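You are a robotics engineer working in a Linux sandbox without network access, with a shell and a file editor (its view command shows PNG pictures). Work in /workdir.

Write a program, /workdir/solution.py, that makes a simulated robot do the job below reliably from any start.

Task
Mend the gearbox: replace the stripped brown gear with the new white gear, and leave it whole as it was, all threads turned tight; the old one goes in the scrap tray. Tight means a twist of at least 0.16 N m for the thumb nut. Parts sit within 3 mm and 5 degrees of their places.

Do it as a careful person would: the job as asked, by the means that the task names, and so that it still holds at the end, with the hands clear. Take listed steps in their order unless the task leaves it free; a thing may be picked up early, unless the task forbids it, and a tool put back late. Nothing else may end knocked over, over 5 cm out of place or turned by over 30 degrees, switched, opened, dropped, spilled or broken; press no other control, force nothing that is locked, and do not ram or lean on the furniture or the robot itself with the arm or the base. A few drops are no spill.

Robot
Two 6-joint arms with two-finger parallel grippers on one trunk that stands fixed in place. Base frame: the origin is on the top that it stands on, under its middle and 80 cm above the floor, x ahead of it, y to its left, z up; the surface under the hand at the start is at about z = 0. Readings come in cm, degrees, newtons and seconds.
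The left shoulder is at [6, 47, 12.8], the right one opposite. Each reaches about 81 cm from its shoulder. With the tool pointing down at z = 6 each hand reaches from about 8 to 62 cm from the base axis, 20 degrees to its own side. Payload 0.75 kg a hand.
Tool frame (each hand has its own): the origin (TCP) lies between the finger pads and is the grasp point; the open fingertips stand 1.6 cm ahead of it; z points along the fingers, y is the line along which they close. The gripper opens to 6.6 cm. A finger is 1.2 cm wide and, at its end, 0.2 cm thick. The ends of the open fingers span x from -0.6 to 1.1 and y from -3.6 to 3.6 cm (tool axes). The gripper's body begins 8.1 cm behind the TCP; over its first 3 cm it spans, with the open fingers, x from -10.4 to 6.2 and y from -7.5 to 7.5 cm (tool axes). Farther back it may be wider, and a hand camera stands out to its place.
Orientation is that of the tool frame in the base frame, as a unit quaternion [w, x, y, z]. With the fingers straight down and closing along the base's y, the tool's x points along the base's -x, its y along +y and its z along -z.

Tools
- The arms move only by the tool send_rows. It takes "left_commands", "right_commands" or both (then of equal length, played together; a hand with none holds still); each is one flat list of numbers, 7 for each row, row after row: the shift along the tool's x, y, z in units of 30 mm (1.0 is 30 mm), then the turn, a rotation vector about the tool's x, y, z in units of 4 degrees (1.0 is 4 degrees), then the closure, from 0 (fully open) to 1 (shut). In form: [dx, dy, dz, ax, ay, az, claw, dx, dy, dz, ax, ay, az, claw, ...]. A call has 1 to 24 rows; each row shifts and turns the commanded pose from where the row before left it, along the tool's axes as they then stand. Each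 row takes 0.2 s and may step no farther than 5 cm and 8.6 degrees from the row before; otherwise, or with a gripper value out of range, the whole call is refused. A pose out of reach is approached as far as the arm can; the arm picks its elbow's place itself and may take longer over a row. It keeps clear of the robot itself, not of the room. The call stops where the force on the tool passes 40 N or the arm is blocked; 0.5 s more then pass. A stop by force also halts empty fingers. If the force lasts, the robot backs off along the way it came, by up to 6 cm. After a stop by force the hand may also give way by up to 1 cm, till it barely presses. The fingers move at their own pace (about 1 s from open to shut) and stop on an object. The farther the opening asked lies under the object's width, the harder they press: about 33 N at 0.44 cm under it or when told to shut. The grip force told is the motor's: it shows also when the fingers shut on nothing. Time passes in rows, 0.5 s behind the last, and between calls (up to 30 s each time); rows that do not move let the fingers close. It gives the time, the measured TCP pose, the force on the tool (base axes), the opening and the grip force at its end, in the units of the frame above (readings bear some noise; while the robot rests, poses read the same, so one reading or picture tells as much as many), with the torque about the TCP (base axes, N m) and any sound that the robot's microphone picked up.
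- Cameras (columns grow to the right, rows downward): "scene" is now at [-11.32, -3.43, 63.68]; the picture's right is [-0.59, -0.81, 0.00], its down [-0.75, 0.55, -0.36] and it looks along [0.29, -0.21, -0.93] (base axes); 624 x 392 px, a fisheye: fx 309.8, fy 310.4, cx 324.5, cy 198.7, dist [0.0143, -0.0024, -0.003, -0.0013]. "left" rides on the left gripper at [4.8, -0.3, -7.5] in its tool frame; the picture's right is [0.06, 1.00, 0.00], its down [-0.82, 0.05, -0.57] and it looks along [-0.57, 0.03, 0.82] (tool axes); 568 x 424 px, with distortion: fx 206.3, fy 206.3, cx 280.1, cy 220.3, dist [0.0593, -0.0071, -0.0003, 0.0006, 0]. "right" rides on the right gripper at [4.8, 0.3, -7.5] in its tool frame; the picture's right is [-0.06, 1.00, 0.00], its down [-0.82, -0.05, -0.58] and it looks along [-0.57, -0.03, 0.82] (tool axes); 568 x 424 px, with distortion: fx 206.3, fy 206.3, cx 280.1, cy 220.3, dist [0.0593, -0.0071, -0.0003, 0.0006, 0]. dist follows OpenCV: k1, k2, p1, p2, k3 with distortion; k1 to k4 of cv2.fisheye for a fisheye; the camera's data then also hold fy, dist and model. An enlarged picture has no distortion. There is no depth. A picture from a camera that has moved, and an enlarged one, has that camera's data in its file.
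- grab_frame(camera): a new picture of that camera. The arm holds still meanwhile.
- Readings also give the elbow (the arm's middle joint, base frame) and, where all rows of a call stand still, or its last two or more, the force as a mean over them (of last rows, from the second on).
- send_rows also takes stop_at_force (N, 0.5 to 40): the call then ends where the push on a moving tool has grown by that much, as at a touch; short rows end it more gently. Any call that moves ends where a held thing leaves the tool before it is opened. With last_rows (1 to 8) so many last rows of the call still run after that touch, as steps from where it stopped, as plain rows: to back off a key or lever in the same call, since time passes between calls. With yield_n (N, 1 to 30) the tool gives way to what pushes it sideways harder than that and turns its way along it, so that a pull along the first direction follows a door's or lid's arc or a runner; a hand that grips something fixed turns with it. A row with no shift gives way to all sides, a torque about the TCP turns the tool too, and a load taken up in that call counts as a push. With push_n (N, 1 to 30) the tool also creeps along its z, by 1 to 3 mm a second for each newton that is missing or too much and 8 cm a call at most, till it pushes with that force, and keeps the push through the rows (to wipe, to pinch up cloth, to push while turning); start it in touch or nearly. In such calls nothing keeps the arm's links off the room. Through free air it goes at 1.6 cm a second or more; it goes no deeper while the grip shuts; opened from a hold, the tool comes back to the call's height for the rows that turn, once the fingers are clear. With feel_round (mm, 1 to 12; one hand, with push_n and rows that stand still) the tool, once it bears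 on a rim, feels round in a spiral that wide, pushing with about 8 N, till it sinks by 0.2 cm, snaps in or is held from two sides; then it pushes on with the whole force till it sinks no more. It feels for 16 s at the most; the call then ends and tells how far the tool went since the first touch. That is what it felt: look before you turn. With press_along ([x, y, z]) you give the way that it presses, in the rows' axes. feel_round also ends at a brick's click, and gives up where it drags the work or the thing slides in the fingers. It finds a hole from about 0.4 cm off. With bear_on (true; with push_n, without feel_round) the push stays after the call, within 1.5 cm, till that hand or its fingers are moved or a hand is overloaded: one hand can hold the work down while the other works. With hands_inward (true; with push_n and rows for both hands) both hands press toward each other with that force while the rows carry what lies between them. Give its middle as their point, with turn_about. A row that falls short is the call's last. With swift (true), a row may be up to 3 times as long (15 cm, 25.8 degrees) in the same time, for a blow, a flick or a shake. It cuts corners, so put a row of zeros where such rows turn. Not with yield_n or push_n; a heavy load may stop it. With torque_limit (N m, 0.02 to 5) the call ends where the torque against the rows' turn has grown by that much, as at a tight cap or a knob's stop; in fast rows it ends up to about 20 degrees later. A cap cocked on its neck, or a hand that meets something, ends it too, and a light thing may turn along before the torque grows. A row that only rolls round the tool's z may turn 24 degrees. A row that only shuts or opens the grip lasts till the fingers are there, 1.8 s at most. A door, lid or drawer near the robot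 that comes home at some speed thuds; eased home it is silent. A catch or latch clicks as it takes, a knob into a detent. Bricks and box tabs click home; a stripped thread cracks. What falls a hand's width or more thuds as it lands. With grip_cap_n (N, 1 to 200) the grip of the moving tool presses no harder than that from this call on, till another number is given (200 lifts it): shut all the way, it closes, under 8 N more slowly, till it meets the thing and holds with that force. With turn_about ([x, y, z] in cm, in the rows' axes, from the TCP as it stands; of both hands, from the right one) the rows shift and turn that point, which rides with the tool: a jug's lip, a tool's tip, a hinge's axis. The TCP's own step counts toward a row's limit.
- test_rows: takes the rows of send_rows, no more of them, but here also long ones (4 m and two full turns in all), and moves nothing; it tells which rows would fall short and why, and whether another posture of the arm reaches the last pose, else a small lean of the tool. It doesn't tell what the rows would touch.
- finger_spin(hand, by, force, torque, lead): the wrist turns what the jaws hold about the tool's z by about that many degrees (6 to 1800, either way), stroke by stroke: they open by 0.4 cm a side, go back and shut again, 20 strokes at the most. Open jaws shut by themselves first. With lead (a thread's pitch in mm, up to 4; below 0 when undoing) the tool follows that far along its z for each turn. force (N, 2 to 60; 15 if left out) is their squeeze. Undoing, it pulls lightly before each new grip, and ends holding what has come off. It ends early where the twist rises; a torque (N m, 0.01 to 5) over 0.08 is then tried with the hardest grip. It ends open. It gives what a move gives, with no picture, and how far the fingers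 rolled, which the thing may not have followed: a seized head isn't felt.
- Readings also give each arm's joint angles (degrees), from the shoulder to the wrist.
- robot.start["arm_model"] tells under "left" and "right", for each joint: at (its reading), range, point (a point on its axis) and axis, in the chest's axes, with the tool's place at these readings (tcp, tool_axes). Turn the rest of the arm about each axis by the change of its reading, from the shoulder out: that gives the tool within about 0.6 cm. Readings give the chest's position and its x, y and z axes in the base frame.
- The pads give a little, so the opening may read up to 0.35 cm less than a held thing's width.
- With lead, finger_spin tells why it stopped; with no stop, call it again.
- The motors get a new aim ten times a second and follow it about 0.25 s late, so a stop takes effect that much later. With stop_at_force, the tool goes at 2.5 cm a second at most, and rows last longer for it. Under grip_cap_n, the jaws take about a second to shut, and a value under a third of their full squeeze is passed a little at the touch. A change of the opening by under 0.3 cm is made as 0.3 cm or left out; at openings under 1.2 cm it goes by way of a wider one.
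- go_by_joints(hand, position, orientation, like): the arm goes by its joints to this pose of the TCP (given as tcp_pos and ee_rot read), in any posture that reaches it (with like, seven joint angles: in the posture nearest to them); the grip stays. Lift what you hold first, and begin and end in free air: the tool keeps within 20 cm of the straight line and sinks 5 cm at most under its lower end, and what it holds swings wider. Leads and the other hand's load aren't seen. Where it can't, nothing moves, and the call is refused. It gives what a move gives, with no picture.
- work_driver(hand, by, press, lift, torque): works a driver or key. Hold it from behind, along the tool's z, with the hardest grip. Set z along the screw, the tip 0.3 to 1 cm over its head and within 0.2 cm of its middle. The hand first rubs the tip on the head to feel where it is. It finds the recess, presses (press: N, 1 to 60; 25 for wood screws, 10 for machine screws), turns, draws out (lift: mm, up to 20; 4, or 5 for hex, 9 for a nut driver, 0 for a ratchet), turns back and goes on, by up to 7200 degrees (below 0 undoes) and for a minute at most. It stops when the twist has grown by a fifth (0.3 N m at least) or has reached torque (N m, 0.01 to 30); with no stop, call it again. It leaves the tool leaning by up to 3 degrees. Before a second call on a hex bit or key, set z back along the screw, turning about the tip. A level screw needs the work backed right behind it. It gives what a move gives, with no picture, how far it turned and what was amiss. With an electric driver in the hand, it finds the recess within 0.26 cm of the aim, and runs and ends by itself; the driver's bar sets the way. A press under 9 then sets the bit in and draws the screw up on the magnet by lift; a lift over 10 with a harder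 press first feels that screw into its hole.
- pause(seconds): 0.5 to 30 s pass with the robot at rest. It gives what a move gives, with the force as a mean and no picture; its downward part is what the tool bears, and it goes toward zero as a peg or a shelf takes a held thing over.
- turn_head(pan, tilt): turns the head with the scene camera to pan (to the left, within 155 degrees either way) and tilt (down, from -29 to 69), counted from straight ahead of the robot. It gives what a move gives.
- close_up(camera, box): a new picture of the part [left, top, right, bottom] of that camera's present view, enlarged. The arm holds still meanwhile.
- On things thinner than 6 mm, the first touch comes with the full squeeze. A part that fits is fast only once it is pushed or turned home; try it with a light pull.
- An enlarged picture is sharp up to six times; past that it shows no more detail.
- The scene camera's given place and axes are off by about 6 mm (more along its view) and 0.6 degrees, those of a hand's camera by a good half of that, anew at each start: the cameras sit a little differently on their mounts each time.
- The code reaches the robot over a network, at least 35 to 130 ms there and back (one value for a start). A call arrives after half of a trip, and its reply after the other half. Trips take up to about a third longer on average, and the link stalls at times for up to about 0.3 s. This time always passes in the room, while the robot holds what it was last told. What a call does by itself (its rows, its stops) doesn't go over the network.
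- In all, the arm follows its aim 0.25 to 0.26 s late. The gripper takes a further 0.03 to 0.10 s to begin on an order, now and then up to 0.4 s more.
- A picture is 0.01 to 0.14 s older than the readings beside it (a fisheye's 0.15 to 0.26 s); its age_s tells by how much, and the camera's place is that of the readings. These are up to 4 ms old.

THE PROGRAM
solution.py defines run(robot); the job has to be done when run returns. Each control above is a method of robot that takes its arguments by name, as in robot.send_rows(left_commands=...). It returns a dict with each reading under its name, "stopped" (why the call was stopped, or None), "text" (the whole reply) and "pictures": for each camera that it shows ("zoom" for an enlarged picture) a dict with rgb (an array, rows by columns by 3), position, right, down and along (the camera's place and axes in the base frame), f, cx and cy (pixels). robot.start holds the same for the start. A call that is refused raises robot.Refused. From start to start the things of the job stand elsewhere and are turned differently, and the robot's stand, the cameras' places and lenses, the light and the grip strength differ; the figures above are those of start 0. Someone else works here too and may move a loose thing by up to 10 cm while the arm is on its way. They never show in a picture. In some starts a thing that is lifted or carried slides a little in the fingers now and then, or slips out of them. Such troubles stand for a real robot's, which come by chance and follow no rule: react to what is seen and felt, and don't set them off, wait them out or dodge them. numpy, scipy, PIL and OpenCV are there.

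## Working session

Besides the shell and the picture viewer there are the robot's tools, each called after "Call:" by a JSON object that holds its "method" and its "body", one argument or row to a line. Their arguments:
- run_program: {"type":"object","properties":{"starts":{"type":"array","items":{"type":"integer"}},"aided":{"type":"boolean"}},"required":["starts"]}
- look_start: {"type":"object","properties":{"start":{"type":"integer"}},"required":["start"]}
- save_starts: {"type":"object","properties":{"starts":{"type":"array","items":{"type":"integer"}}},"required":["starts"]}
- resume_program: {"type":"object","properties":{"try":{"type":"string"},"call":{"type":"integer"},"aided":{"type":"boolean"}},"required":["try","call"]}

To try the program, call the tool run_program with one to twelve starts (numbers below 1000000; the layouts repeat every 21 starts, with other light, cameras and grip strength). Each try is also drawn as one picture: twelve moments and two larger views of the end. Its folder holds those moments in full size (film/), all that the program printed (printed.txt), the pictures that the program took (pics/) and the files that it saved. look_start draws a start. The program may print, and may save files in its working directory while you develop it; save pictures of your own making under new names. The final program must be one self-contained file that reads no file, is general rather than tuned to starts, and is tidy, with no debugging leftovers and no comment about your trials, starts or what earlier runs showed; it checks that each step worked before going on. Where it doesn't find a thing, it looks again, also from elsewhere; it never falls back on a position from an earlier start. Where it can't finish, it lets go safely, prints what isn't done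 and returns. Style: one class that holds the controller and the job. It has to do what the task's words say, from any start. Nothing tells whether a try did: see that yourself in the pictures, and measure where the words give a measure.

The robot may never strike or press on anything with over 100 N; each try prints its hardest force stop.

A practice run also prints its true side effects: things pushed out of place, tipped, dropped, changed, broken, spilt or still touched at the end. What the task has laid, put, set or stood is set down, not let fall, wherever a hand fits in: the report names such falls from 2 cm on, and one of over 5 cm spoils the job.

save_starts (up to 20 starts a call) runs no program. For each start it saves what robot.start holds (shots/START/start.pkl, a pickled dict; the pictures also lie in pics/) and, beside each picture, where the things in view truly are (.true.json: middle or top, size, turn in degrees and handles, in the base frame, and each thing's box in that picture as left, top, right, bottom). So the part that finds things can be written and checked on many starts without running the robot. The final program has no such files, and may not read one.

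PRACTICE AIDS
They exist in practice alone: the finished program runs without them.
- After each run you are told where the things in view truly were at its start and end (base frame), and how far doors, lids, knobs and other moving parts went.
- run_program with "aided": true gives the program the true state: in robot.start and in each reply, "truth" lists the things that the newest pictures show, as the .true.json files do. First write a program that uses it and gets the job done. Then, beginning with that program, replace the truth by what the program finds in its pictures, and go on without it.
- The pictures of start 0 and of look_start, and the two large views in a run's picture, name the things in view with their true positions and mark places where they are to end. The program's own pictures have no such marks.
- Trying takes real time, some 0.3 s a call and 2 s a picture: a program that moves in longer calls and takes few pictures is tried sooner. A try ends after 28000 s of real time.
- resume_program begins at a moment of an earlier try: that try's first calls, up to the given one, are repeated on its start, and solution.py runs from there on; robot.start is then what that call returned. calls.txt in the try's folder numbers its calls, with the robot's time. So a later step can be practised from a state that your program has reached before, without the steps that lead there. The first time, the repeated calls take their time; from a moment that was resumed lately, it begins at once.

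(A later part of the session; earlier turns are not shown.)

```bash
cd /workdir; cat > list.py <<'E'
import json,pickle
for s in range(21):
    d=pickle.load(open(f'shots/{s}/start.pkl','rb'))
    T=json.load(open(f'shots/{s}/pics/000_scene.true.json'))['things']
    print('==',s,'L',d['left_tcp_pos'],'R',d['right_tcp_pos'],'head',d['head pan, tilt'],'cam',d['pictures']['scene']['position'],d['pictures']['scene']['model'],d['pictures']['scene']['rgb'].shape,'chest',d['chest position'], 'sh', d['arm_model']['left']['point'][0], d['arm_model']['right']['point'][0])
    o=[]
    for t in T:
        if t['name'] in('gearbox base','white gear','scrap tray','stripped brown gear','thumb nut','brass pinion','black output wheel','bearing bar'):
            print('    ',t['name'],t.get('centre',t.get('top')),t['size'],t['yaw'],t.get('foot_top_z'))
        else: o.append(f"{t['name']}{t.get('centre',t.get('top'))}")
    print('    other:',', '.join(o))
E
python3 list.py
```

```text
== 0 L [28.71, 0.9, 21.43] R [39.5, -39.96, 25.96] head [-36.2, 68.8] cam [-11.32  -3.43  63.68] fisheye (392, 624, 3) chest [-0.0, 0.01, 12.8] sh [6.0, 47.0, -4.8] [6.0, -47.0, -4.8]
     gearbox base [19.4, -9.4, 3.4] [21.0, 8.0, 6.8] -101.0 [0.0, 6.9]
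     brass pinion [20.5, -4.1, 3.5] [3.2, 3.1, 2.4] -101.0 [2.3, 4.7]
     white gear [15.1, 19.3, 1.2] [5.2, 5.2, 2.4] 13.0 [0.0, 2.4]
     black output wheel [18.7, -13.1, 3.5] [6.4, 6.3, 2.4] -101.0 [2.3, 4.7]
     bearing bar [19.4, -9.4, 5.3] [20.0, 2.2, 0.8] -101.0 [4.9, 5.7]
     thumb nut [21.2, -0.8, 6.4] [2.4, 2.4, 1.4] -101.0 [5.7, 7.1]
     thumb nut [17.7, -18.0, 6.4] [2.4, 2.4, 1.4] -101.0 [5.7, 7.1]
     stripped brown gear [19.7, -7.8, 3.5] [5.2, 5.2, 2.4] -94.0 [2.3, 4.7]
     scrap tray [0.0, -21.0, 0.4] [11.4, 8.4] -90.0 None
    other: spray bottle trigger[38.7, -49.1, 22.5], spray bottle[40.0, -52.5, 13.5], usb stick[34.5, 9.5, 0.4], usb stick[40.0, 10.0, 0.4], bench scale tare button[33.9, -15.5, 1.9], bench scale[42.5, -10.0, 0.9], steel parts dish[39.0, -29.0, 2.1]
== 1 L [39.44, 47.1, 20.18] R [29.47, -37.27, 34.1] head [-50.6, 68.3] cam [-12.27  -4.53  63.73] fisheye (392, 624, 3) chest [-0.0, 0.02, 12.81] sh [6.0, 47.0, -4.8] [6.0, -47.0, -4.8]
     gearbox base [18.0, -4.0, 3.4] [21.0, 8.0, 6.8] -110.0 [0.0, 6.9]
     brass pinion [19.8, 1.1, 3.5] [3.2, 3.1, 2.4] -110.0 [2.3, 4.7]
     white gear [3.7, -12.4, 1.2] [5.2, 5.2, 2.4] -106.0 [0.0, 2.4]
     black output wheel [16.7, -7.6, 3.5] [6.4, 6.3, 2.4] -110.0 [2.3, 4.7]
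     bearing bar [18.0, -4.0, 5.3] [20.0, 2.2, 0.8] -110.0 [4.9, 5.7]
     thumb nut [20.9, 4.3, 6.4] [2.4, 2.4, 1.4] -110.0 [5.7, 7.1]
     thumb nut [15.0, -12.3, 6.4] [2.4, 2.4, 1.4] -110.0 [5.7, 7.1]
     stripped brown gear [18.5, -2.5, 3.5] [5.2, 5.2, 2.4] -102.0 [2.3, 4.7]
     scrap tray [14.0, -30.2, 0.4] [11.4, 8.4] 80.0 None
    other: bench scale tare button[33.9, -35.5, 1.9], dowel pin[41.6, 19.1, 2.9], dowel pin[36.4, 19.1, 2.9], spray bottle trigger[38.7, -69.1, 22.5], steel parts dish[39.0, -49.0, 2.1], pin stand[39.0, 16.5, 0.9], bench scale[42.5, -30.0, 0.9]
== 2 L [32.34, 26.56, 29.03] R [28.03, -6.3, 27.07] head [-3.2, 68.8] cam [-10.2   -0.32  63.67] fisheye (392, 624, 3) chest [0.01, 0.0, 12.8] sh [6.0, 47.0, -4.8] [6.0, -47.0, -4.8]
     gearbox base [17.4, 6.3, 3.4] [21.0, 8.0, 6.8] -49.0 [0.0, 6.9]
     brass pinion [13.8, 10.4, 3.5] [3.2, 3.1, 2.4] -49.0 [2.3, 4.7]
     white gear [4.7, 22.7, 1.2] [5.2, 5.2, 2.4] -62.0 [0.0, 2.4]
     black output wheel [19.9, 3.5, 3.5] [6.4, 6.3, 2.4] -49.0 [2.3, 4.7]
     bearing bar [17.4, 6.3, 5.3] [20.0, 2.2, 0.8] -49.0 [4.9, 5.7]
     thumb nut [11.5, 12.9, 6.4] [2.4, 2.4, 1.4] -49.0 [5.7, 7.1]
     thumb nut [23.2, -0.3, 6.4] [2.4, 2.4, 1.4] -49.0 [5.7, 7.1]
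     stripped brown gear [16.3, 7.6, 3.5] [5.2, 5.2, 2.4] -41.0 [2.3, 4.7]
     scrap tray [10.6, -19.9, 0.4] [11.4, 8.4] -109.0 None
    other: dowel pin[36.4, 33.9, 2.9], bench scale tare button[33.9, -15.5, 1.9], dowel pin[41.6, 33.9, 2.9], dowel pin[36.4, 39.1, 2.9], usb stick[34.0, 20.0, 0.4], bench scale[42.5, -10.0, 0.9], usb stick[39.5, 19.5, 0.4]
== 3 L [29.03, 20.28, 30.01] R [28.35, -3.91, 21.41] head [5.7, 68.8] cam [-10.22   0.58  63.67] fisheye (392, 624, 3) chest [0.0, -0.0, 12.81] sh [6.0, 47.0, -4.8] [6.0, -47.0, -4.8]
     gearbox base [18.6, 5.0, 3.4] [21.0, 8.0, 6.8] -71.0 [0.0, 6.9]
     brass pinion [16.8, 10.1, 3.5] [3.2, 3.1, 2.4] -71.0 [2.3, 4.7]
     white gear [6.3, 26.6, 1.2] [5.2, 5.2, 2.4] 45.0 [0.0, 2.4]
     black output wheel [19.9, 1.4, 3.5] [6.4, 6.3, 2.4] -71.0 [2.3, 4.7]
     bearing bar [18.6, 5.0, 5.3] [20.0, 2.2, 0.8] -71.0 [4.9, 5.7]
     thumb nut [15.7, 13.3, 6.4] [2.4, 2.4, 1.4] -71.0 [5.7, 7.1]
     thumb nut [21.5, -3.4, 6.4] [2.4, 2.4, 1.4] -71.0 [5.7, 7.1]
     stripped brown gear [18.1, 6.5, 3.5] [5.2, 5.2, 2.4] -63.0 [2.3, 4.7]
     scrap tray [0.0, -16.0, 0.4] [11.4, 8.4] -90.0 None
    other: bench scale tare button[33.9, -10.5, 1.9], bench scale[42.5, -5.0, 0.9], usb stick[34.5, 14.5, 0.4], usb stick[34.0, 25.0, 0.4], steel parts dish[39.0, -24.0, 2.1], usb stick[40.0, 15.0, 0.4], usb stick[39.5, 24.5, 0.4]
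== 4 L [39.58, 47.17, 25.01] R [36.9, -41.04, 25.67] head [-21.8, 53.9] cam [-8.88 -2.85 65.43] fisheye (392, 624, 3) chest [-0.01, -0.01, 12.79] sh [6.0, 47.0, -4.8] [6.0, -47.0, -4.8]
     gearbox base [22.5, -15.2, 3.4] [21.0, 8.0, 6.8] -100.0 [0.0, 6.9]
     brass pinion [23.4, -9.9, 3.5] [3.2, 3.1, 2.4] -100.0 [2.3, 4.7]
     white gear [21.1, 17.3, 1.2] [5.2, 5.2, 2.4] -65.0 [0.0, 2.4]
     black output wheel [21.8, -19.0, 3.5] [6.4, 6.3, 2.4] -100.0 [2.3, 4.7]
     bearing bar [22.5, -15.2, 5.3] [20.0, 2.2, 0.8] -100.0 [4.9, 5.7]
     thumb nut [24.0, -6.6, 6.4] [2.4, 2.4, 1.4] -100.0 [5.7, 7.1]
     thumb nut [20.9, -23.9, 6.4] [2.4, 2.4, 1.4] -100.0 [5.7, 7.1]
     stripped brown gear [22.7, -13.6, 3.5] [5.2, 5.2, 2.4] -93.0 [2.3, 4.7]
     scrap tray [0.0, -21.0, 0.4] [11.4, 8.4] -90.0 None
    other: spray bottle trigger[38.7, -49.1, 22.5], spray bottle[40.0, -52.5, 13.5], dowel pin[41.6, 39.1, 2.9], dowel pin[36.4, 39.1, 2.9], dowel pin[41.6, 33.9, 2.9], dowel pin[36.4, 33.9, 2.9], pin stand[39.0, 36.5, 0.9]
== 5 L [36.67, 39.26, 26.92] R [34.69, -5.29, 21.45] head [-11.7, 68.8] cam [-10.31  -1.18  63.68] fisheye (392, 624, 3) chest [0.0, -0.0, 12.8] sh [6.0, 47.0, -4.8] [6.0, -47.0, -4.8]
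     gearbox base [21.3, 9.7, 3.4] [21.0, 8.0, 6.8] -85.0 [0.0, 6.9]
     brass pinion [20.8, 15.1, 3.5] [3.2, 3.1, 2.4] -85.0 [2.3, 4.7]
     white gear [1.0, 17.7, 1.2] [5.2, 5.2, 2.4] -66.0 [0.0, 2.4]
     black output wheel [21.6, 5.9, 3.5] [6.4, 6.3, 2.4] -85.0 [2.3, 4.7]
     bearing bar [21.3, 9.7, 5.3] [20.0, 2.2, 0.8] -85.0 [4.9, 5.7]
     thumb nut [20.5, 18.4, 6.4] [2.4, 2.4, 1.4] -85.0 [5.7, 7.1]
     thumb nut [22.1, 0.9, 6.4] [2.4, 2.4, 1.4] -85.0 [5.7, 7.1]
     stripped brown gear [21.1, 11.3, 3.5] [5.2, 5.2, 2.4] -77.0 [2.3, 4.7]
     scrap tray [0.0, -21.0, 0.4] [11.4, 8.4] -90.0 None
    other: bench scale tare button[33.9, -15.5, 1.9], bench scale[42.5, -10.0, 0.9], dowel pin[36.4, 39.1, 2.9], dowel pin[36.4, 33.9, 2.9], dowel pin[41.6, 39.1, 2.9], dowel pin[41.6, 33.9, 2.9], usb stick[34.5, 9.5, 0.4]
== 6 L [37.67, 29.77, 25.69] R [28.66, -1.73, 21.45] head [-6.3, 58.1] cam [-8.86 -0.79 64.88] fisheye (392, 624, 3) chest [0.01, 0.01, 12.8] sh [6.0, 47.0, -4.8] [6.0, -47.0, -4.8]
     gearbox base [18.7, 8.8, 3.4] [21.0, 8.0, 6.8] -99.0 [0.0, 6.9]
     brass pinion [19.6, 14.2, 3.5] [3.2, 3.1, 2.4] -99.0 [2.3, 4.7]
     white gear [-0.1, 12.3, 1.2] [5.2, 5.2, 2.4] 63.0 [0.0, 2.4]
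     black output wheel [18.1, 5.1, 3.5] [6.4, 6.3, 2.4] -99.0 [2.3, 4.7]
     bearing bar [18.7, 8.8, 5.3] [20.0, 2.2, 0.8] -99.0 [4.9, 5.7]
     thumb nut [20.1, 17.5, 6.4] [2.4, 2.4, 1.4] -99.0 [5.7, 7.1]
     thumb nut [17.3, 0.1, 6.4] [2.4, 2.4, 1.4] -99.0 [5.7, 7.1]
     stripped brown gear [19.0, 10.4, 3.5] [5.2, 5.2, 2.4] -92.0 [2.3, 4.7]
     scrap tray [11.8, -16.7, 0.4] [11.4, 8.4] 168.0 None
    other: dowel pin[36.4, 33.9, 2.9], dowel pin[41.6, 33.9, 2.9], bench scale tare button[33.9, -15.5, 1.9], usb stick[34.5, 9.5, 0.4], dowel pin[36.4, 39.1, 2.9], dowel pin[41.6, 39.1, 2.9], bench scale[42.5, -10.0, 0.9]
== 7 L [25.72, 39.37, 33.66] R [28.68, 0.69, 21.39] head [14.7, 68.8] cam [-10.39   1.48  63.67] fisheye (392, 624, 3) chest [-0.01, 0.0, 12.81] sh [6.0, 47.0, -4.8] [6.0, -47.0, -4.8]
     gearbox base [11.4, 11.0, 3.4] [21.0, 8.0, 6.8] -91.0 [0.0, 6.9]
     white gear [1.5, 14.5, 1.2] [5.2, 5.2, 2.4] 29.0 [0.0, 2.4]
     black output wheel [11.3, 7.2, 3.5] [6.4, 6.3, 2.4] -91.0 [2.3, 4.7]
     bearing bar [11.4, 11.0, 5.3] [20.0, 2.2, 0.8] -91.0 [4.9, 5.7]
     thumb nut [11.5, 19.8, 6.4] [2.4, 2.4, 1.4] -91.0 [5.7, 7.1]
     thumb nut [11.2, 2.2, 6.4] [2.4, 2.4, 1.4] -91.0 [5.7, 7.1]
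     stripped brown gear [11.4, 12.6, 3.5] [5.2, 5.2, 2.4] -84.0 [2.3, 4.7]
     scrap tray [13.4, -20.2, 0.4] [11.4, 8.4] -105.0 None
    other: usb stick[34.5, 9.5, 0.4], usb stick[40.0, 10.0, 0.4], bench scale tare button[33.9, -15.5, 1.9], bench scale[42.5, -10.0, 0.9], usb stick[45.5, 10.0, 0.4], usb stick[34.0, 20.0, 0.4], usb stick[39.5, 19.5, 0.4], usb stick[45.0, 20.0, 0.4]
== 8 L [39.46, 46.84, 20.16] R [25.92, -37.63, 32.67] head [-21.4, 68.8] cam [-10.59  -2.12  63.67] fisheye (392, 624, 3) chest [-0.01, -0.0, 12.82] sh [6.0, 47.0, -4.8] [6.0, -47.0, -4.8]
     gearbox base [18.5, -22.7, 3.4] [21.0, 8.0, 6.8] -54.0 [0.0, 6.9]
     brass pinion [15.3, -18.2, 3.5] [3.2, 3.1, 2.4] -54.0 [2.3, 4.7]
     white gear [10.2, 12.4, 1.2] [5.2, 5.2, 2.4] 62.0 [0.0, 2.4]
     black output wheel [20.7, -25.7, 3.5] [6.4, 6.3, 2.4] -54.0 [2.3, 4.7]
     bearing bar [18.5, -22.6, 5.3] [20.0, 2.2, 0.8] -54.0 [4.9, 5.7]
     thumb nut [13.3, -15.5, 6.4] [2.4, 2.4, 1.4] -54.0 [5.7, 7.1]
     thumb nut [23.6, -29.8, 6.4] [2.4, 2.4, 1.4] -54.0 [5.7, 7.1]
     stripped brown gear [17.5, -21.3, 3.5] [5.2, 5.2, 2.4] -46.0 [2.3, 4.7]
     scrap tray [0.0, -21.0, 0.4] [11.4, 8.4] -90.0 None
    other: dowel pin[41.6, 39.1, 2.9], dowel pin[36.4, 39.1, 2.9], spray bottle trigger[38.7, -49.1, 22.5], dowel pin[41.6, 33.9, 2.9], dowel pin[36.4, 33.9, 2.9], pin stand[39.0, 36.5, 0.9], spray bottle[40.0, -52.5, 13.5]
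== 9 L [39.58, 47.13, 25.85] R [37.26, -41.0, 26.56] head [14.9, 66.2] cam [-10.05   1.58  63.94] fisheye (392, 624, 3) chest [0.01, -0.0, 12.8] sh [6.0, 47.0, -4.8] [6.0, -47.0, -4.8]
     gearbox base [14.6, -23.6, 3.4] [21.0, 8.0, 6.8] -83.0 [0.0, 6.9]
     brass pinion [13.9, -18.2, 3.5] [3.2, 3.1, 2.4] -83.0 [2.3, 4.7]
     white gear [6.5, 13.9, 1.2] [5.2, 5.2, 2.4] 80.0 [0.0, 2.4]
     black output wheel [15.0, -27.4, 3.5] [6.4, 6.3, 2.4] -83.0 [2.3, 4.7]
     bearing bar [14.6, -23.6, 5.3] [20.0, 2.2, 0.8] -83.0 [4.9, 5.7]
     thumb nut [13.5, -14.9, 6.4] [2.4, 2.4, 1.4] -83.0 [5.7, 7.1]
     thumb nut [15.7, -32.3, 6.4] [2.4, 2.4, 1.4] -83.0 [5.7, 7.1]
     stripped brown gear [14.4, -22.0, 3.5] [5.2, 5.2, 2.4] -75.0 [2.3, 4.7]
     scrap tray [0.0, -26.0, 0.4] [11.4, 8.4] -90.0 None
    other: spray bottle trigger[38.7, -54.1, 22.5], spray bottle[40.0, -57.5, 13.5], steel parts dish[39.0, -34.0, 2.1], dowel pin[41.6, 34.1, 2.9], dowel pin[36.4, 34.1, 2.9], dowel pin[41.6, 28.9, 2.9], pin stand[39.0, 31.5, 0.9]
== 10 L [28.74, -0.1, 21.4] R [26.01, -32.83, 33.77] head [-32.4, 58.3] cam [-9.95 -3.84 64.85] fisheye (392, 624, 3) chest [0.01, 0.02, 12.8] sh [6.0, 47.0, -4.8] [6.0, -47.0, -4.8]
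     gearbox base [18.1, -17.7, 3.4] [21.0, 8.0, 6.8] -77.0 [0.0, 6.9]
     brass pinion [16.9, -12.4, 3.5] [3.2, 3.1, 2.4] -77.0 [2.3, 4.7]
     white gear [22.9, 2.0, 1.2] [5.2, 5.2, 2.4] -77.0 [0.0, 2.4]
     black output wheel [19.0, -21.4, 3.5] [6.4, 6.3, 2.4] -77.0 [2.3, 4.7]
     bearing bar [18.1, -17.7, 5.3] [20.0, 2.2, 0.8] -77.0 [4.9, 5.7]
     thumb nut [16.1, -9.1, 6.4] [2.4, 2.4, 1.4] -77.0 [5.7, 7.1]
     thumb nut [20.2, -26.2, 6.4] [2.4, 2.4, 1.4] -77.0 [5.7, 7.1]
     stripped brown gear [17.7, -16.1, 3.5] [5.2, 5.2, 2.4] -69.0 [2.3, 4.7]
     scrap tray [0.0, -26.0, 0.4] [11.4, 8.4] -90.0 None
    other: usb stick[34.5, 4.5, 0.4], usb stick[40.0, 5.0, 0.4], usb stick[34.0, 15.0, 0.4], spray bottle trigger[38.7, -54.1, 22.5], usb stick[45.5, 5.0, 0.4], usb stick[39.5, 14.5, 0.4], bench scale[42.5, -15.0, 0.9]
== 11 L [39.47, 46.85, 20.23] R [33.9, -42.25, 30.2] head [13.2, 54.2] cam [-8.57  1.75 65.38] fisheye (392, 624, 3) chest [-0.0, -0.01, 12.81] sh [6.0, 47.0, -4.8] [6.0, -47.0, -4.8]
     gearbox base [16.1, -14.5, 3.4] [21.0, 8.0, 6.8] -93.0 [0.0, 6.9]
     brass pinion [16.4, -9.1, 3.5] [3.2, 3.1, 2.4] -93.0 [2.3, 4.7]
     white gear [8.0, 7.1, 1.2] [5.2, 5.2, 2.4] -105.0 [0.0, 2.4]
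     black output wheel [15.9, -18.3, 3.5] [6.4, 6.3, 2.4] -93.0 [2.3, 4.7]
     bearing bar [16.1, -14.5, 5.3] [20.0, 2.2, 0.8] -93.0 [4.9, 5.7]
     thumb nut [16.5, -5.7, 6.4] [2.4, 2.4, 1.4] -93.0 [5.7, 7.1]
     thumb nut [15.7, -23.3, 6.4] [2.4, 2.4, 1.4] -93.0 [5.7, 7.1]
     stripped brown gear [16.2, -12.9, 3.5] [5.2, 5.2, 2.4] -85.0 [2.3, 4.7]
     scrap tray [0.0, -21.0, 0.4] [11.4, 8.4] -90.0 None
    other: spray bottle trigger[38.7, -49.1, 22.5], dowel pin[41.6, 39.1, 2.9], dowel pin[36.4, 39.1, 2.9], dowel pin[41.6, 33.9, 2.9], dowel pin[36.4, 33.9, 2.9], pin stand[39.0, 36.5, 0.9], spray bottle[40.0, -52.5, 13.5]
== 12 L [26.52, 32.46, 34.66] R [49.96, -46.78, 20.01] head [-20.3, 44.0] cam [-7.9  -2.99 66.84] fisheye (392, 624, 3) chest [-0.01, 0.01, 12.8] sh [6.0, 47.0, -4.8] [6.0, -47.0, -4.8]
     gearbox base [22.6, 21.2, 3.4] [21.0, 8.0, 6.8] -98.0 [0.0, 6.9]
     brass pinion [23.3, 26.6, 3.5] [3.2, 3.1, 2.4] -98.0 [2.3, 4.7]
     white gear [23.3, 1.9, 1.2] [5.2, 5.2, 2.4] 152.0 [0.0, 2.4]
     black output wheel [22.1, 17.4, 3.5] [6.4, 6.3, 2.4] -98.0 [2.3, 4.7]
     bearing bar [22.6, 21.2, 5.3] [20.0, 2.2, 0.8] -98.0 [4.9, 5.7]
     thumb nut [23.8, 29.9, 6.4] [2.4, 2.4, 1.4] -98.0 [5.7, 7.1]
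     thumb nut [21.4, 12.5, 6.4] [2.4, 2.4, 1.4] -98.0 [5.7, 7.1]
     stripped brown gear [22.8, 22.8, 3.5] [5.2, 5.2, 2.4] -90.0 [2.3, 4.7]
     scrap tray [15.1, -14.2, 0.4] [11.4, 8.4] 128.0 None
    other: spray bottle trigger[38.7, -44.1, 22.5], spray bottle[40.0, -47.5, 13.5], index table disc[61.5, -38.0, 7.3], sponge[26.0, -47.0, 1.6], steel parts dish[39.0, -24.0, 2.1], dowel pin[36.4, 38.9, 2.9], dowel pin[36.4, 44.1, 2.9]
== 13 L [39.51, 47.04, 20.2] R [29.13, -45.2, 32.82] head [-36.4, 55.3] cam [-9.95 -4.45 65.24] fisheye (392, 624, 3) chest [-0.0, 0.02, 12.8] sh [6.0, 47.0, -4.8] [6.0, -47.0, -4.8]
     gearbox base [21.4, -17.2, 3.4] [21.0, 8.0, 6.8] -101.0 [0.0, 6.9]
     brass pinion [22.4, -11.9, 3.5] [3.2, 3.1, 2.4] -101.0 [2.3, 4.7]
     white gear [15.9, 0.4, 1.2] [5.2, 5.2, 2.4] -164.0 [0.0, 2.4]
     black output wheel [20.6, -20.9, 3.5] [6.4, 6.3, 2.4] -101.0 [2.3, 4.7]
     bearing bar [21.4, -17.2, 5.3] [20.0, 2.2, 0.8] -101.0 [4.9, 5.7]
     thumb nut [23.1, -8.6, 6.4] [2.4, 2.4, 1.4] -101.0 [5.7, 7.1]
     thumb nut [19.7, -25.8, 6.4] [2.4, 2.4, 1.4] -101.0 [5.7, 7.1]
     stripped brown gear [21.7, -15.6, 3.5] [5.2, 5.2, 2.4] -94.0 [2.3, 4.7]
     scrap tray [5.9, -25.1, 0.4] [11.4, 8.4] -3.0 None
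    other: spray bottle trigger[38.7, -59.1, 22.5], dowel pin[41.6, 29.1, 2.9], dowel pin[36.4, 29.1, 2.9], pin stand[39.0, 26.5, 0.9], dowel pin[41.6, 23.9, 2.9], dowel pin[36.4, 23.9, 2.9], spray bottle[40.0, -62.5, 13.5]
== 14 L [28.72, 0.38, 21.37] R [32.8, -25.88, 21.71] head [-31.8, 68.8] cam [-11.07  -3.06  63.67] fisheye (392, 624, 3) chest [0.01, -0.0, 12.8] sh [6.0, 47.0, -4.8] [6.0, -47.0, -4.8]
     gearbox base [17.9, -5.7, 3.4] [21.0, 8.0, 6.8] -151.0 [0.0, 6.9]
     brass pinion [22.6, -3.0, 3.5] [3.2, 3.1, 2.4] -151.0 [2.3, 4.7]
     white gear [8.2, 20.1, 1.2] [5.2, 5.2, 2.4] -33.0 [0.0, 2.4]
     black output wheel [14.6, -7.5, 3.5] [6.4, 6.3, 2.4] -151.0 [2.3, 4.7]
     bearing bar [17.9, -5.7, 5.3] [20.0, 2.2, 0.8] -151.0 [4.9, 5.7]
     thumb nut [25.6, -1.4, 6.4] [2.4, 2.4, 1.4] -151.0 [5.7, 7.1]
     thumb nut [10.2, -10.0, 6.4] [2.4, 2.4, 1.4] -151.0 [5.7, 7.1]
     stripped brown gear [19.3, -4.9, 3.5] [5.2, 5.2, 2.4] -143.0 [2.3, 4.7]
     scrap tray [0.0, -21.0, 0.4] [11.4, 8.4] -90.0 None
    other: steel parts dish[39.0, -29.0, 2.1], bench scale tare button[33.9, -15.5, 1.9], usb stick[34.5, 9.5, 0.4], spray bottle trigger[38.7, -49.1, 22.5], usb stick[40.0, 10.0, 0.4], bench scale[42.5, -10.0, 0.9], usb stick[45.5, 10.0, 0.4]
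== 15 L [39.61, 47.17, 27.83] R [32.97, -45.84, 28.52] head [0.0, 68.8] cam [-1.020e+01  1.000e-02  6.367e+01] fisheye (392, 624, 3) chest [-0.0, 0.0, 12.81] sh [6.0, 47.0, -4.8] [6.0, -47.0, -4.8]
     gearbox base [18.8, -10.1, 3.4] [21.0, 8.0, 6.8] -113.0 [0.0, 6.9]
     brass pinion [20.9, -5.1, 3.5] [3.2, 3.1, 2.4] -113.0 [2.3, 4.7]
     white gear [9.1, 7.5, 1.2] [5.2, 5.2, 2.4] -54.0 [0.0, 2.4]
     black output wheel [17.3, -13.6, 3.5] [6.4, 6.3, 2.4] -113.0 [2.3, 4.7]
     bearing bar [18.8, -10.1, 5.3] [20.0, 2.2, 0.8] -113.0 [4.9, 5.7]
     thumb nut [22.3, -2.0, 6.4] [2.4, 2.4, 1.4] -113.0 [5.7, 7.1]
     thumb nut [15.4, -18.2, 6.4] [2.4, 2.4, 1.4] -113.0 [5.7, 7.1]
     stripped brown gear [19.5, -8.6, 3.5] [5.2, 5.2, 2.4] -106.0 [2.3, 4.7]
     scrap tray [0.0, -21.0, 0.4] [11.4, 8.4] -90.0 None
    other: spray bottle trigger[38.7, -49.1, 22.5], spray bottle[40.0, -52.5, 13.5], dowel pin[41.6, 39.1, 2.9], dowel pin[36.4, 39.1, 2.9], dowel pin[41.6, 33.9, 2.9], dowel pin[36.4, 33.9, 2.9], sponge[26.0, -52.0, 1.6]
== 16 L [39.44, 47.0, 20.18] R [27.35, -40.41, 34.22] head [-49.4, 48.4] cam [-10.65  -6.25  66.19] fisheye (392, 624, 3) chest [0.0, -0.02, 12.81] sh [6.0, 47.0, -4.8] [6.0, -47.0, -4.8]
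     gearbox base [19.2, -10.2, 3.4] [21.0, 8.0, 6.8] -134.0 [0.0, 6.9]
     brass pinion [22.9, -6.3, 3.5] [3.2, 3.1, 2.4] -134.0 [2.3, 4.7]
     white gear [25.8, 6.1, 1.2] [5.2, 5.2, 2.4] -161.0 [0.0, 2.4]
     black output wheel [16.5, -13.0, 3.5] [6.4, 6.3, 2.4] -134.0 [2.3, 4.7]
     bearing bar [19.2, -10.2, 5.3] [20.0, 2.2, 0.8] -134.0 [4.9, 5.7]
     thumb nut [25.3, -3.9, 6.4] [2.4, 2.4, 1.4] -134.0 [5.7, 7.1]
     thumb nut [13.1, -16.6, 6.4] [2.4, 2.4, 1.4] -134.0 [5.7, 7.1]
     stripped brown gear [20.3, -9.1, 3.5] [5.2, 5.2, 2.4] -126.0 [2.3, 4.7]
     scrap tray [0.0, -16.0, 0.4] [11.4, 8.4] -90.0 None
    other: spray bottle trigger[38.7, -44.1, 22.5], dowel pin[41.6, 44.1, 2.9], dowel pin[36.4, 44.1, 2.9], dowel pin[41.6, 38.9, 2.9], dowel pin[36.4, 38.9, 2.9], pin stand[39.0, 41.5, 0.9], spray bottle[40.0, -47.5, 13.5]
== 17 L [39.57, 47.04, 24.8] R [27.7, -35.02, 25.57] head [-17.1, 67.3] cam [-10.26  -1.77  63.83] fisheye (392, 624, 3) chest [-0.0, -0.0, 12.81] sh [6.0, 47.0, -4.8] [6.0, -47.0, -4.8]
     gearbox base [14.1, -21.5, 3.4] [21.0, 8.0, 6.8] -104.0 [0.0, 6.9]
     brass pinion [15.5, -16.3, 3.5] [3.2, 3.1, 2.4] -104.0 [2.3, 4.7]
     white gear [21.2, 14.2, 1.2] [5.2, 5.2, 2.4] -99.0 [0.0, 2.4]
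     black output wheel [13.2, -25.2, 3.5] [6.4, 6.3, 2.4] -104.0 [2.3, 4.7]
     bearing bar [14.1, -21.5, 5.3] [20.0, 2.2, 0.8] -104.0 [4.9, 5.7]
     thumb nut [16.3, -13.0, 6.4] [2.4, 2.4, 1.4] -104.0 [5.7, 7.1]
     thumb nut [11.9, -30.1, 6.4] [2.4, 2.4, 1.4] -104.0 [5.7, 7.1]
     stripped brown gear [14.5, -20.0, 3.5] [5.2, 5.2, 2.4] -97.0 [2.3, 4.7]
     scrap tray [0.0, -21.0, 0.4] [11.4, 8.4] -90.0 None
    other: dowel pin[41.6, 39.1, 2.9], dowel pin[36.4, 39.1, 2.9], dowel pin[41.6, 33.9, 2.9], dowel pin[36.4, 33.9, 2.9], pin stand[39.0, 36.5, 0.9], spray bottle[40.0, -52.5, 13.5], steel parts dish[39.0, -29.0, 2.1]
== 18 L [39.47, 46.87, 20.19] R [31.46, -45.4, 32.37] head [19.3, 68.8] cam [-10.52   1.92  63.67] fisheye (392, 624, 3) chest [-0.01, 0.0, 12.8] sh [6.0, 47.0, -4.8] [6.0, -47.0, -4.8]
     gearbox base [22.8, -16.6, 3.4] [21.0, 8.0, 6.8] -95.0 [0.0, 6.9]
     brass pinion [23.2, -11.1, 3.5] [3.2, 3.1, 2.4] -95.0 [2.3, 4.7]
     white gear [6.0, 19.7, 1.2] [5.2, 5.2, 2.4] -130.0 [0.0, 2.4]
     black output wheel [22.5, -20.4, 3.5] [6.4, 6.3, 2.4] -95.0 [2.3, 4.7]
     bearing bar [22.8, -16.6, 5.3] [20.0, 2.2, 0.8] -95.0 [4.9, 5.7]
     thumb nut [23.5, -7.8, 6.4] [2.4, 2.4, 1.4] -95.0 [5.7, 7.1]
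     thumb nut [22.1, -25.3, 6.4] [2.4, 2.4, 1.4] -95.0 [5.7, 7.1]
     stripped brown gear [22.9, -15.0, 3.5] [5.2, 5.2, 2.4] -87.0 [2.3, 4.7]
     scrap tray [0.0, -21.0, 0.4] [11.4, 8.4] -90.0 None
    other: spray bottle trigger[38.7, -49.1, 22.5], dowel pin[41.6, 39.1, 2.9], dowel pin[36.4, 39.1, 2.9], dowel pin[41.6, 33.9, 2.9], dowel pin[36.4, 33.9, 2.9], pin stand[39.0, 36.5, 0.9], spray bottle[40.0, -52.5, 13.5]
== 19 L [39.56, 47.11, 25.71] R [27.74, -36.4, 26.51] head [-14.5, 53.8] cam [-8.57 -1.92 65.44] fisheye (392, 624, 3) chest [-0.01, 0.01, 12.78] sh [6.0, 47.0, -4.8] [6.0, -47.0, -4.8]
     gearbox base [18.3, -12.7, 3.4] [21.0, 8.0, 6.8] -51.0 [0.0, 6.9]
     white gear [8.6, 7.6, 1.2] [5.2, 5.2, 2.4] 146.0 [0.0, 2.4]
     black output wheel [20.7, -15.7, 3.5] [6.4, 6.3, 2.4] -51.0 [2.3, 4.7]
     bearing bar [18.3, -12.7, 5.3] [20.0, 2.2, 0.8] -51.0 [4.9, 5.7]
     thumb nut [12.8, -5.8, 6.4] [2.4, 2.4, 1.4] -51.0 [5.7, 7.1]
     thumb nut [23.8, -19.6, 6.4] [2.4, 2.4, 1.4] -51.0 [5.7, 7.1]
     stripped brown gear [17.3, -11.4, 3.5] [5.2, 5.2, 2.4] -44.0 [2.3, 4.7]
     scrap tray [0.0, -21.0, 0.4] [11.4, 8.4] -90.0 None
    other: spray bottle trigger[38.7, -49.1, 22.5], dowel pin[41.6, 39.1, 2.9], dowel pin[36.4, 39.1, 2.9], dowel pin[41.6, 33.9, 2.9], dowel pin[36.4, 33.9, 2.9], spray bottle[40.0, -52.5, 13.5], pin stand[39.0, 36.5, 0.9], steel parts dish[39.0, -29.0, 2.1]
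== 20 L [39.63, 46.96, 29.03] R [34.08, -42.53, 29.73] head [23.6, 68.8] cam [-10.68   2.33  63.67] fisheye (392, 624, 3) chest [-0.02, 0.0, 12.8] sh [6.0, 47.0, -4.8] [6.0, -47.0, -4.8]
     gearbox base [15.1, -9.4, 3.4] [21.0, 8.0, 6.8] -72.0 [0.0, 6.9]
     white gear [21.8, 14.9, 1.2] [5.2, 5.2, 2.4] -66.0 [0.0, 2.4]
     black output wheel [16.3, -13.0, 3.5] [6.4, 6.3, 2.4] -72.0 [2.3, 4.7]
     bearing bar [15.1, -9.4, 5.3] [20.0, 2.2, 0.8] -72.0 [4.9, 5.7]
     thumb nut [12.4, -1.0, 6.4] [2.4, 2.4, 1.4] -72.0 [5.7, 7.1]
     thumb nut [17.9, -17.8, 6.4] [2.4, 2.4, 1.4] -72.0 [5.7, 7.1]
     stripped brown gear [14.6, -7.9, 3.5] [5.2, 5.2, 2.4] -64.0 [2.3, 4.7]
     scrap tray [0.0, -21.0, 0.4] [11.4, 8.4] -90.0 None
    other: spray bottle trigger[38.7, -49.1, 22.5], spray bottle[40.0, -52.5, 13.5], dowel pin[41.6, 39.1, 2.9], dowel pin[36.4, 39.1, 2.9], dowel pin[41.6, 33.9, 2.9], dowel pin[36.4, 33.9, 2.9], pin stand[39.0, 36.5, 0.9], sponge[26.0, -52.0, 1.6]
```

```bash
cd /workdir; python3 -c "
import pickle,numpy as np
from PIL import Image
for k,rng in enumerate([range(0,6),range(6,12),range(12,18),range(18,21)]):
    W=Image.new('RGB',(1280,1280))
    for i,s in enumerate(rng):
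        d=pickle.load(open(f'shots/{s}/start.pkl','rb'))
        W.paste(Image.fromarray(d['pictures']['scene']['rgb']),((i%2)*640,(i//2)*420))
    W.save(f'pics/m{k}.png')
"
```

```text
(no output)
```

View /workdir/pics/m0.png

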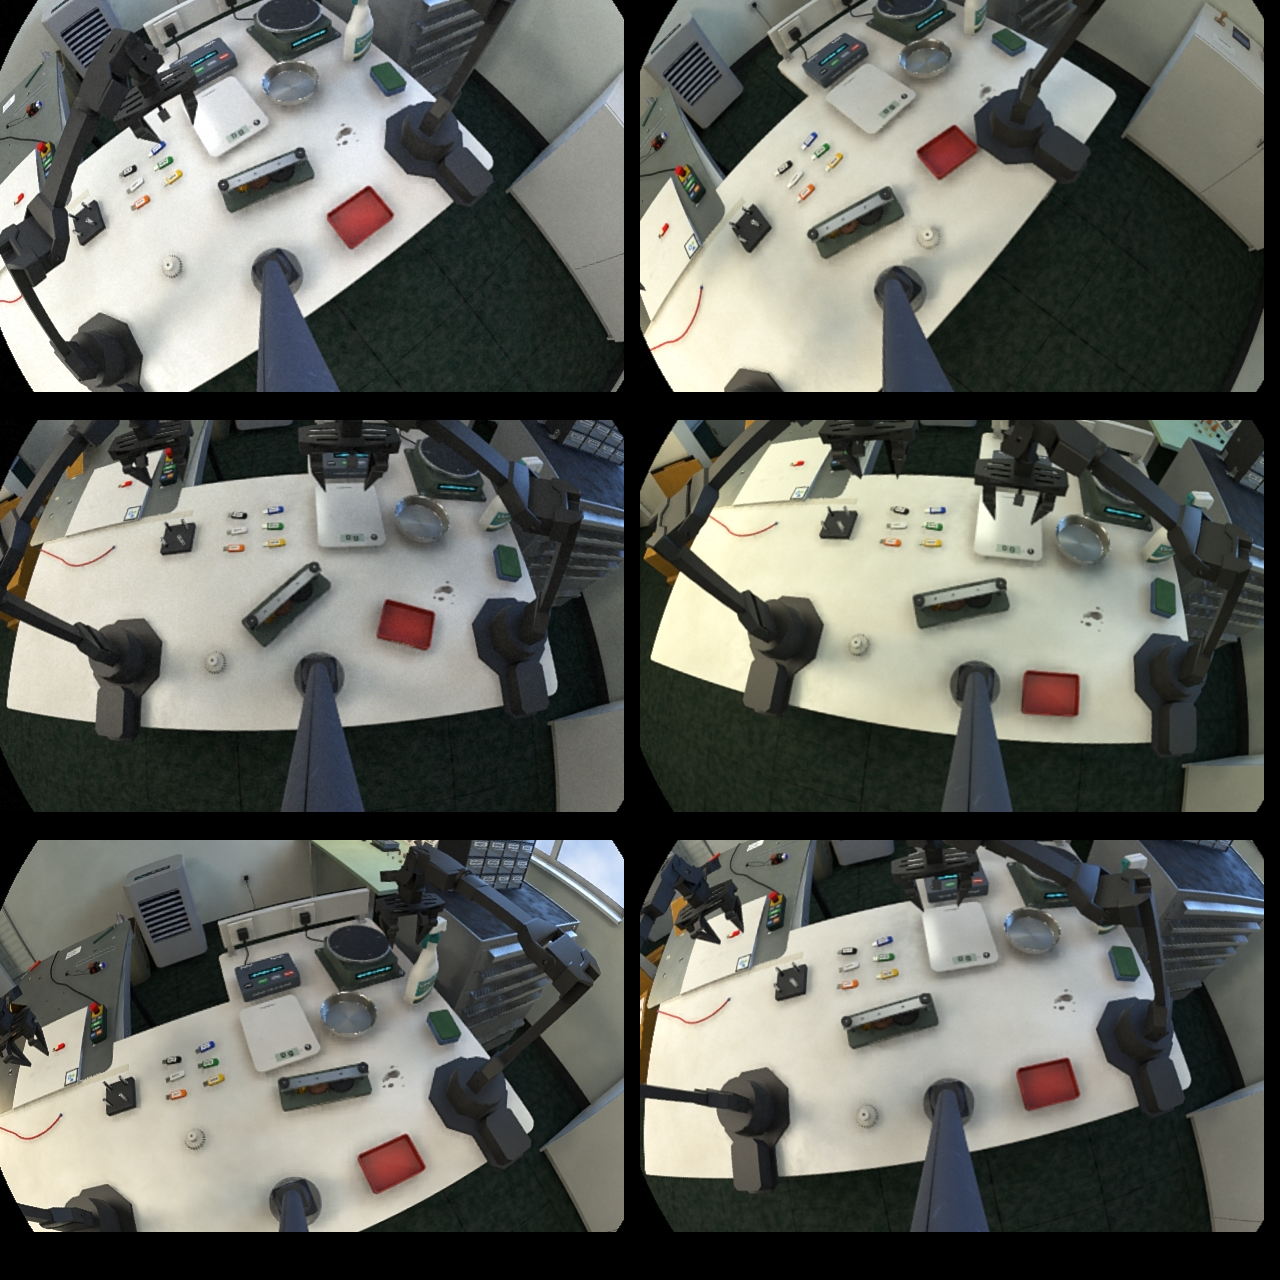

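View /workdir/pics/m1.png

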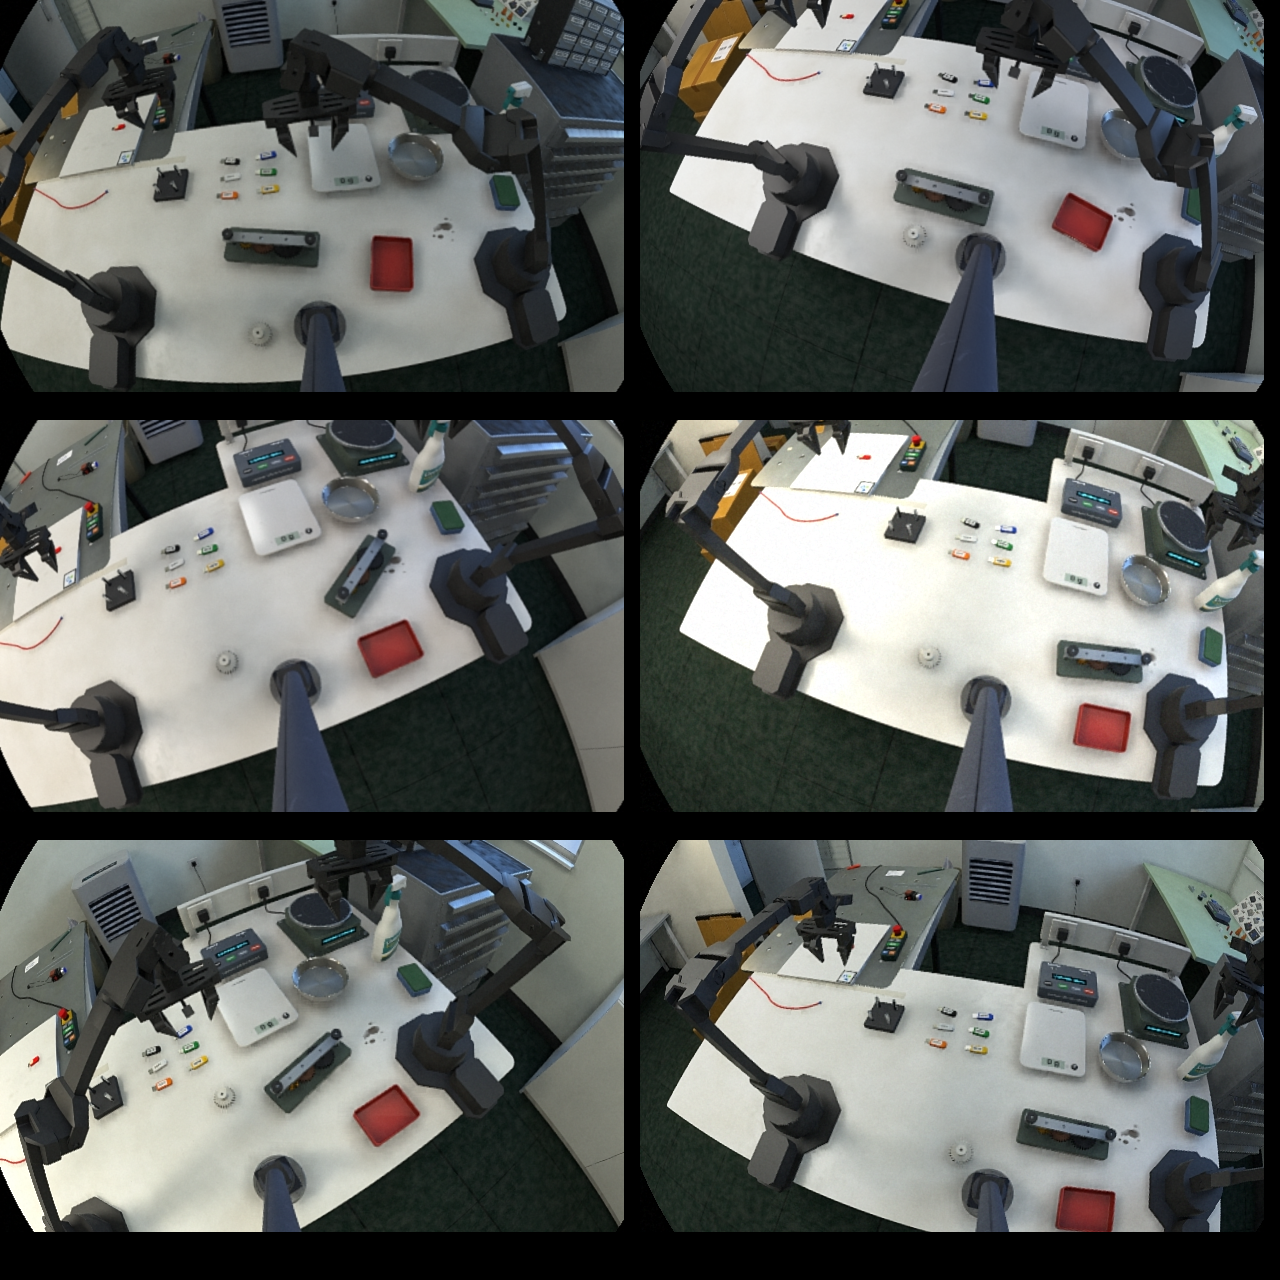

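View /workdir/pics/m2.png

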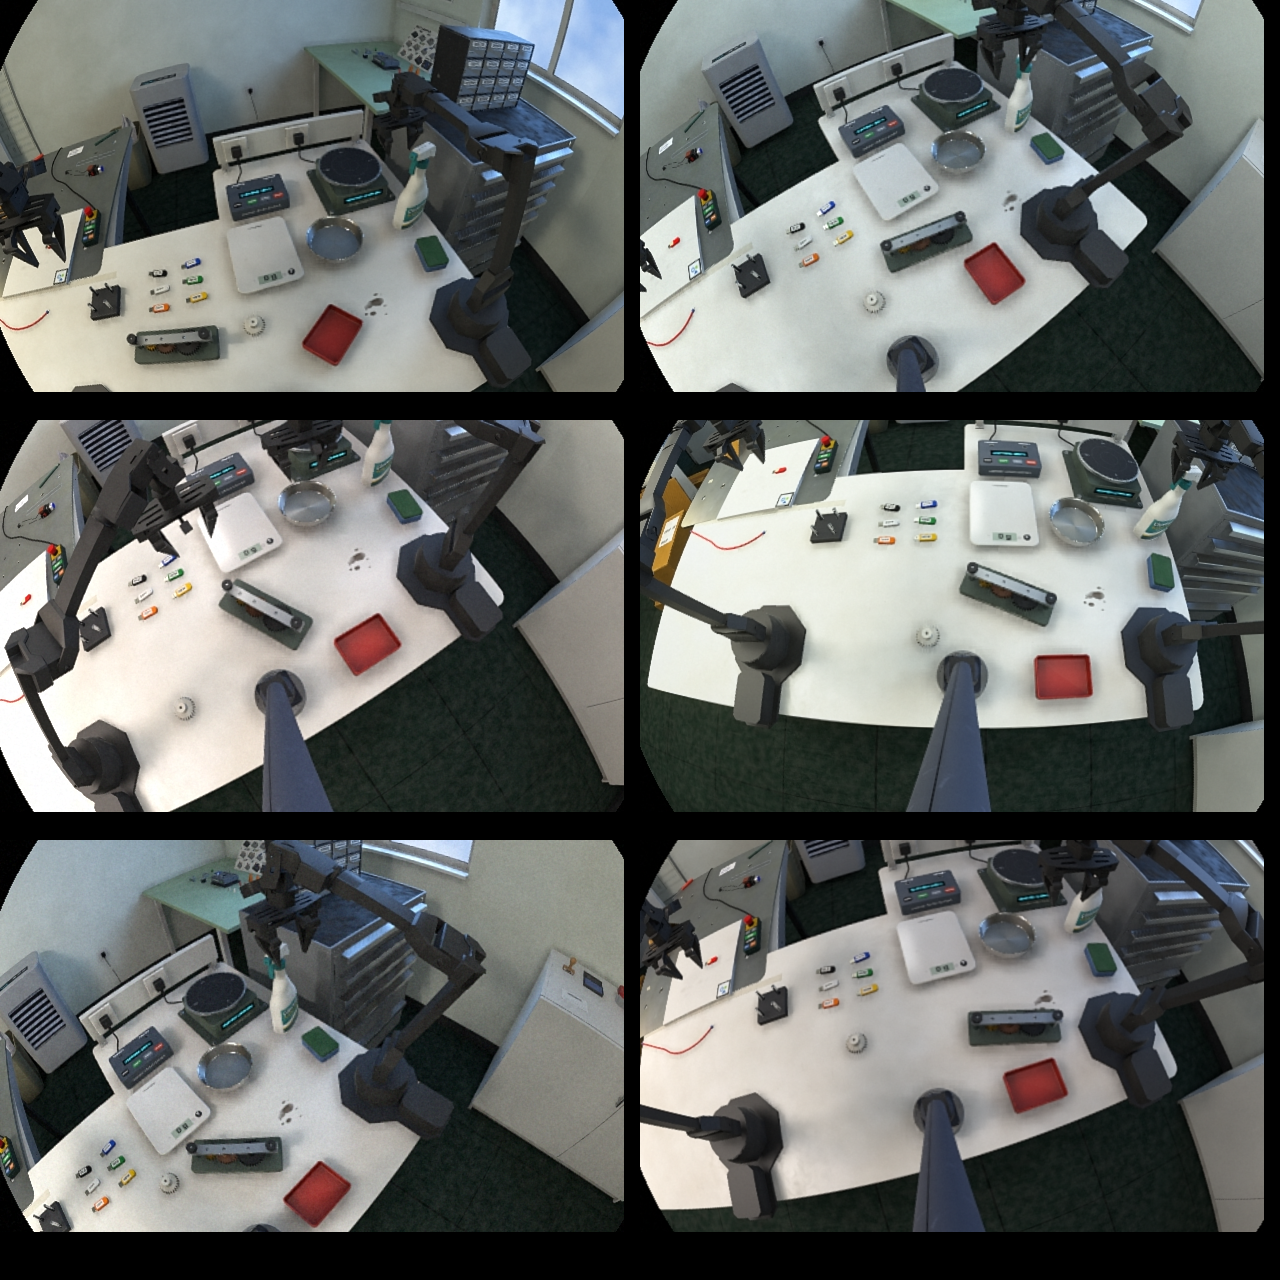

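```bash
cd /workdir; mkdir -p dev; cat > dev/base.py <<'E'
import numpy as np, pickle
from scipy.spatial.transform import Rotation as Rot

def quat2R(q):
    return Rot.from_quat([q[1],q[2],q[3],q[0]]).as_matrix()
def R2quat(R):
    q=Rot.from_matrix(R).as_quat(); return [float(q[3]),float(q[0]),float(q[1]),float(q[2])]
def down(yaw):
    return Rot.from_euler('z',yaw,degrees=True).as_matrix()@np.diag([-1.,1,-1])
def short(r):
    return r['text'].replace('\n',' | ')
class B:
    def __init__(s,robot):
        s.r=robot; s.last=robot.start; s.log=[]
        s.cmd={h:s.pose(h) for h in('left','right')}
        s.claw={'left':0.,'right':0.}
    def pose(s,h):
        return np.array(s.last[h+'_tcp_pos'],float),quat2R(s.last[h+'_ee_rot'])
    def call(s,name,**k):
        r=getattr(s.r,name)(**k)
        if 'left_tcp_pos' in r: s.last=r
        s.log.append((name,k,r))
        return r
    def rows(s,p0,R0,p1,R1,claw,step=3.,ang=8.,n=None):
        rv=Rot.from_matrix(R0.T@R1).as_rotvec()
        if n is None: n=max(1,int(np.ceil(max(np.linalg.norm(p1-p0)/step,np.degrees(np.linalg.norm(rv))/ang))))
        out=[];R=R0.copy()
        for i in range(n):
            d=R.T@(p1-p0)/n
            out.append(list(d/3)+list(np.degrees(rv)/n/4)+[claw])
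            R=R@Rot.from_rotvec(rv/n).as_matrix()
        return out
    def send(s,h,rows,**k):
        for i in range(0,len(rows),24):
            r=s.call('send_rows',**{h+'_commands':[float(x) for row in rows[i:i+24] for x in row]},**k)
        return r
    def move(s,h,p,R,step=3.,ang=8.,**k):
        p0,R0=s.cmd[h]
        r=s.send(h,s.rows(p0,R0,np.array(p,float),R,s.claw[h],step,ang),**k)
        s.cmd[h]=(np.array(p,float),R)
        return r
    def truth(s,name,r=None):
        T=(r or s.r.start)['truth']
        if isinstance(T,dict): T=T['things']
        return [t for t in T if t['name']==name]
    def save(s):
        pickle.dump(s.log,open('log.pkl','wb'))
E
cat > dev/e1.py <<'E'
def run(robot):
    b=B(robot)
    print(type(robot.start['truth']), str(robot.start['truth'])[:300])
    print([a for a in dir(robot) if not a.startswith('_')])
    r=b.call('close_up',camera='scene',box=[212,125,332,225]); print(r.keys(), short(r)); print({k:{a:(v if a!='rgb' else v.shape) for a,v in p.items()} for k,p in r['pictures'].items()})
    r=b.call('close_up',camera='scene',box=[150,245,196,290])
    r=b.move('left',[28,30,25],down(0)); print(short(r), r['pictures'].keys())
    r=b.move('right',[24,-9,17],down(0)); print(short(r))
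    r=b.call('grab_frame',camera='right'); print(short(r))
    r=b.move('right',[20,-9,12],down(-11)); print(short(r))
    r=b.call('grab_frame',camera='right'); print(short(r))
    r=b.call('close_up',camera='right',box=[140,20,420,230]); print({k:{a:(v if a!='rgb' else v.shape) for a,v in p.items()} for k,p in r['pictures'].items()})
    r=b.move('right',[16,-9,9.5],down(-11)); print(short(r))
    r=b.call('grab_frame',camera='right'); print(short(r))
    r=b.call('close_up',camera='right',box=[170,120,390,300])
    r=b.move('right',[20,-9,20],down(-11)); print(short(r))
    r=b.move('right',[25,-30,20],down(0)); print(short(r))
    r=b.move('left',[15,19.3,12],down(0)); print(short(r))
    r=b.move('left',[15,19.3,5],down(0)); print(short(r))
    r=b.call('grab_frame',camera='left'); print(short(r))
    r=b.call('close_up',camera='left',box=[200,80,360,240])
    b.save()
E
cat dev/base.py dev/e1.py > solution.py
```

```text
(no output)
```

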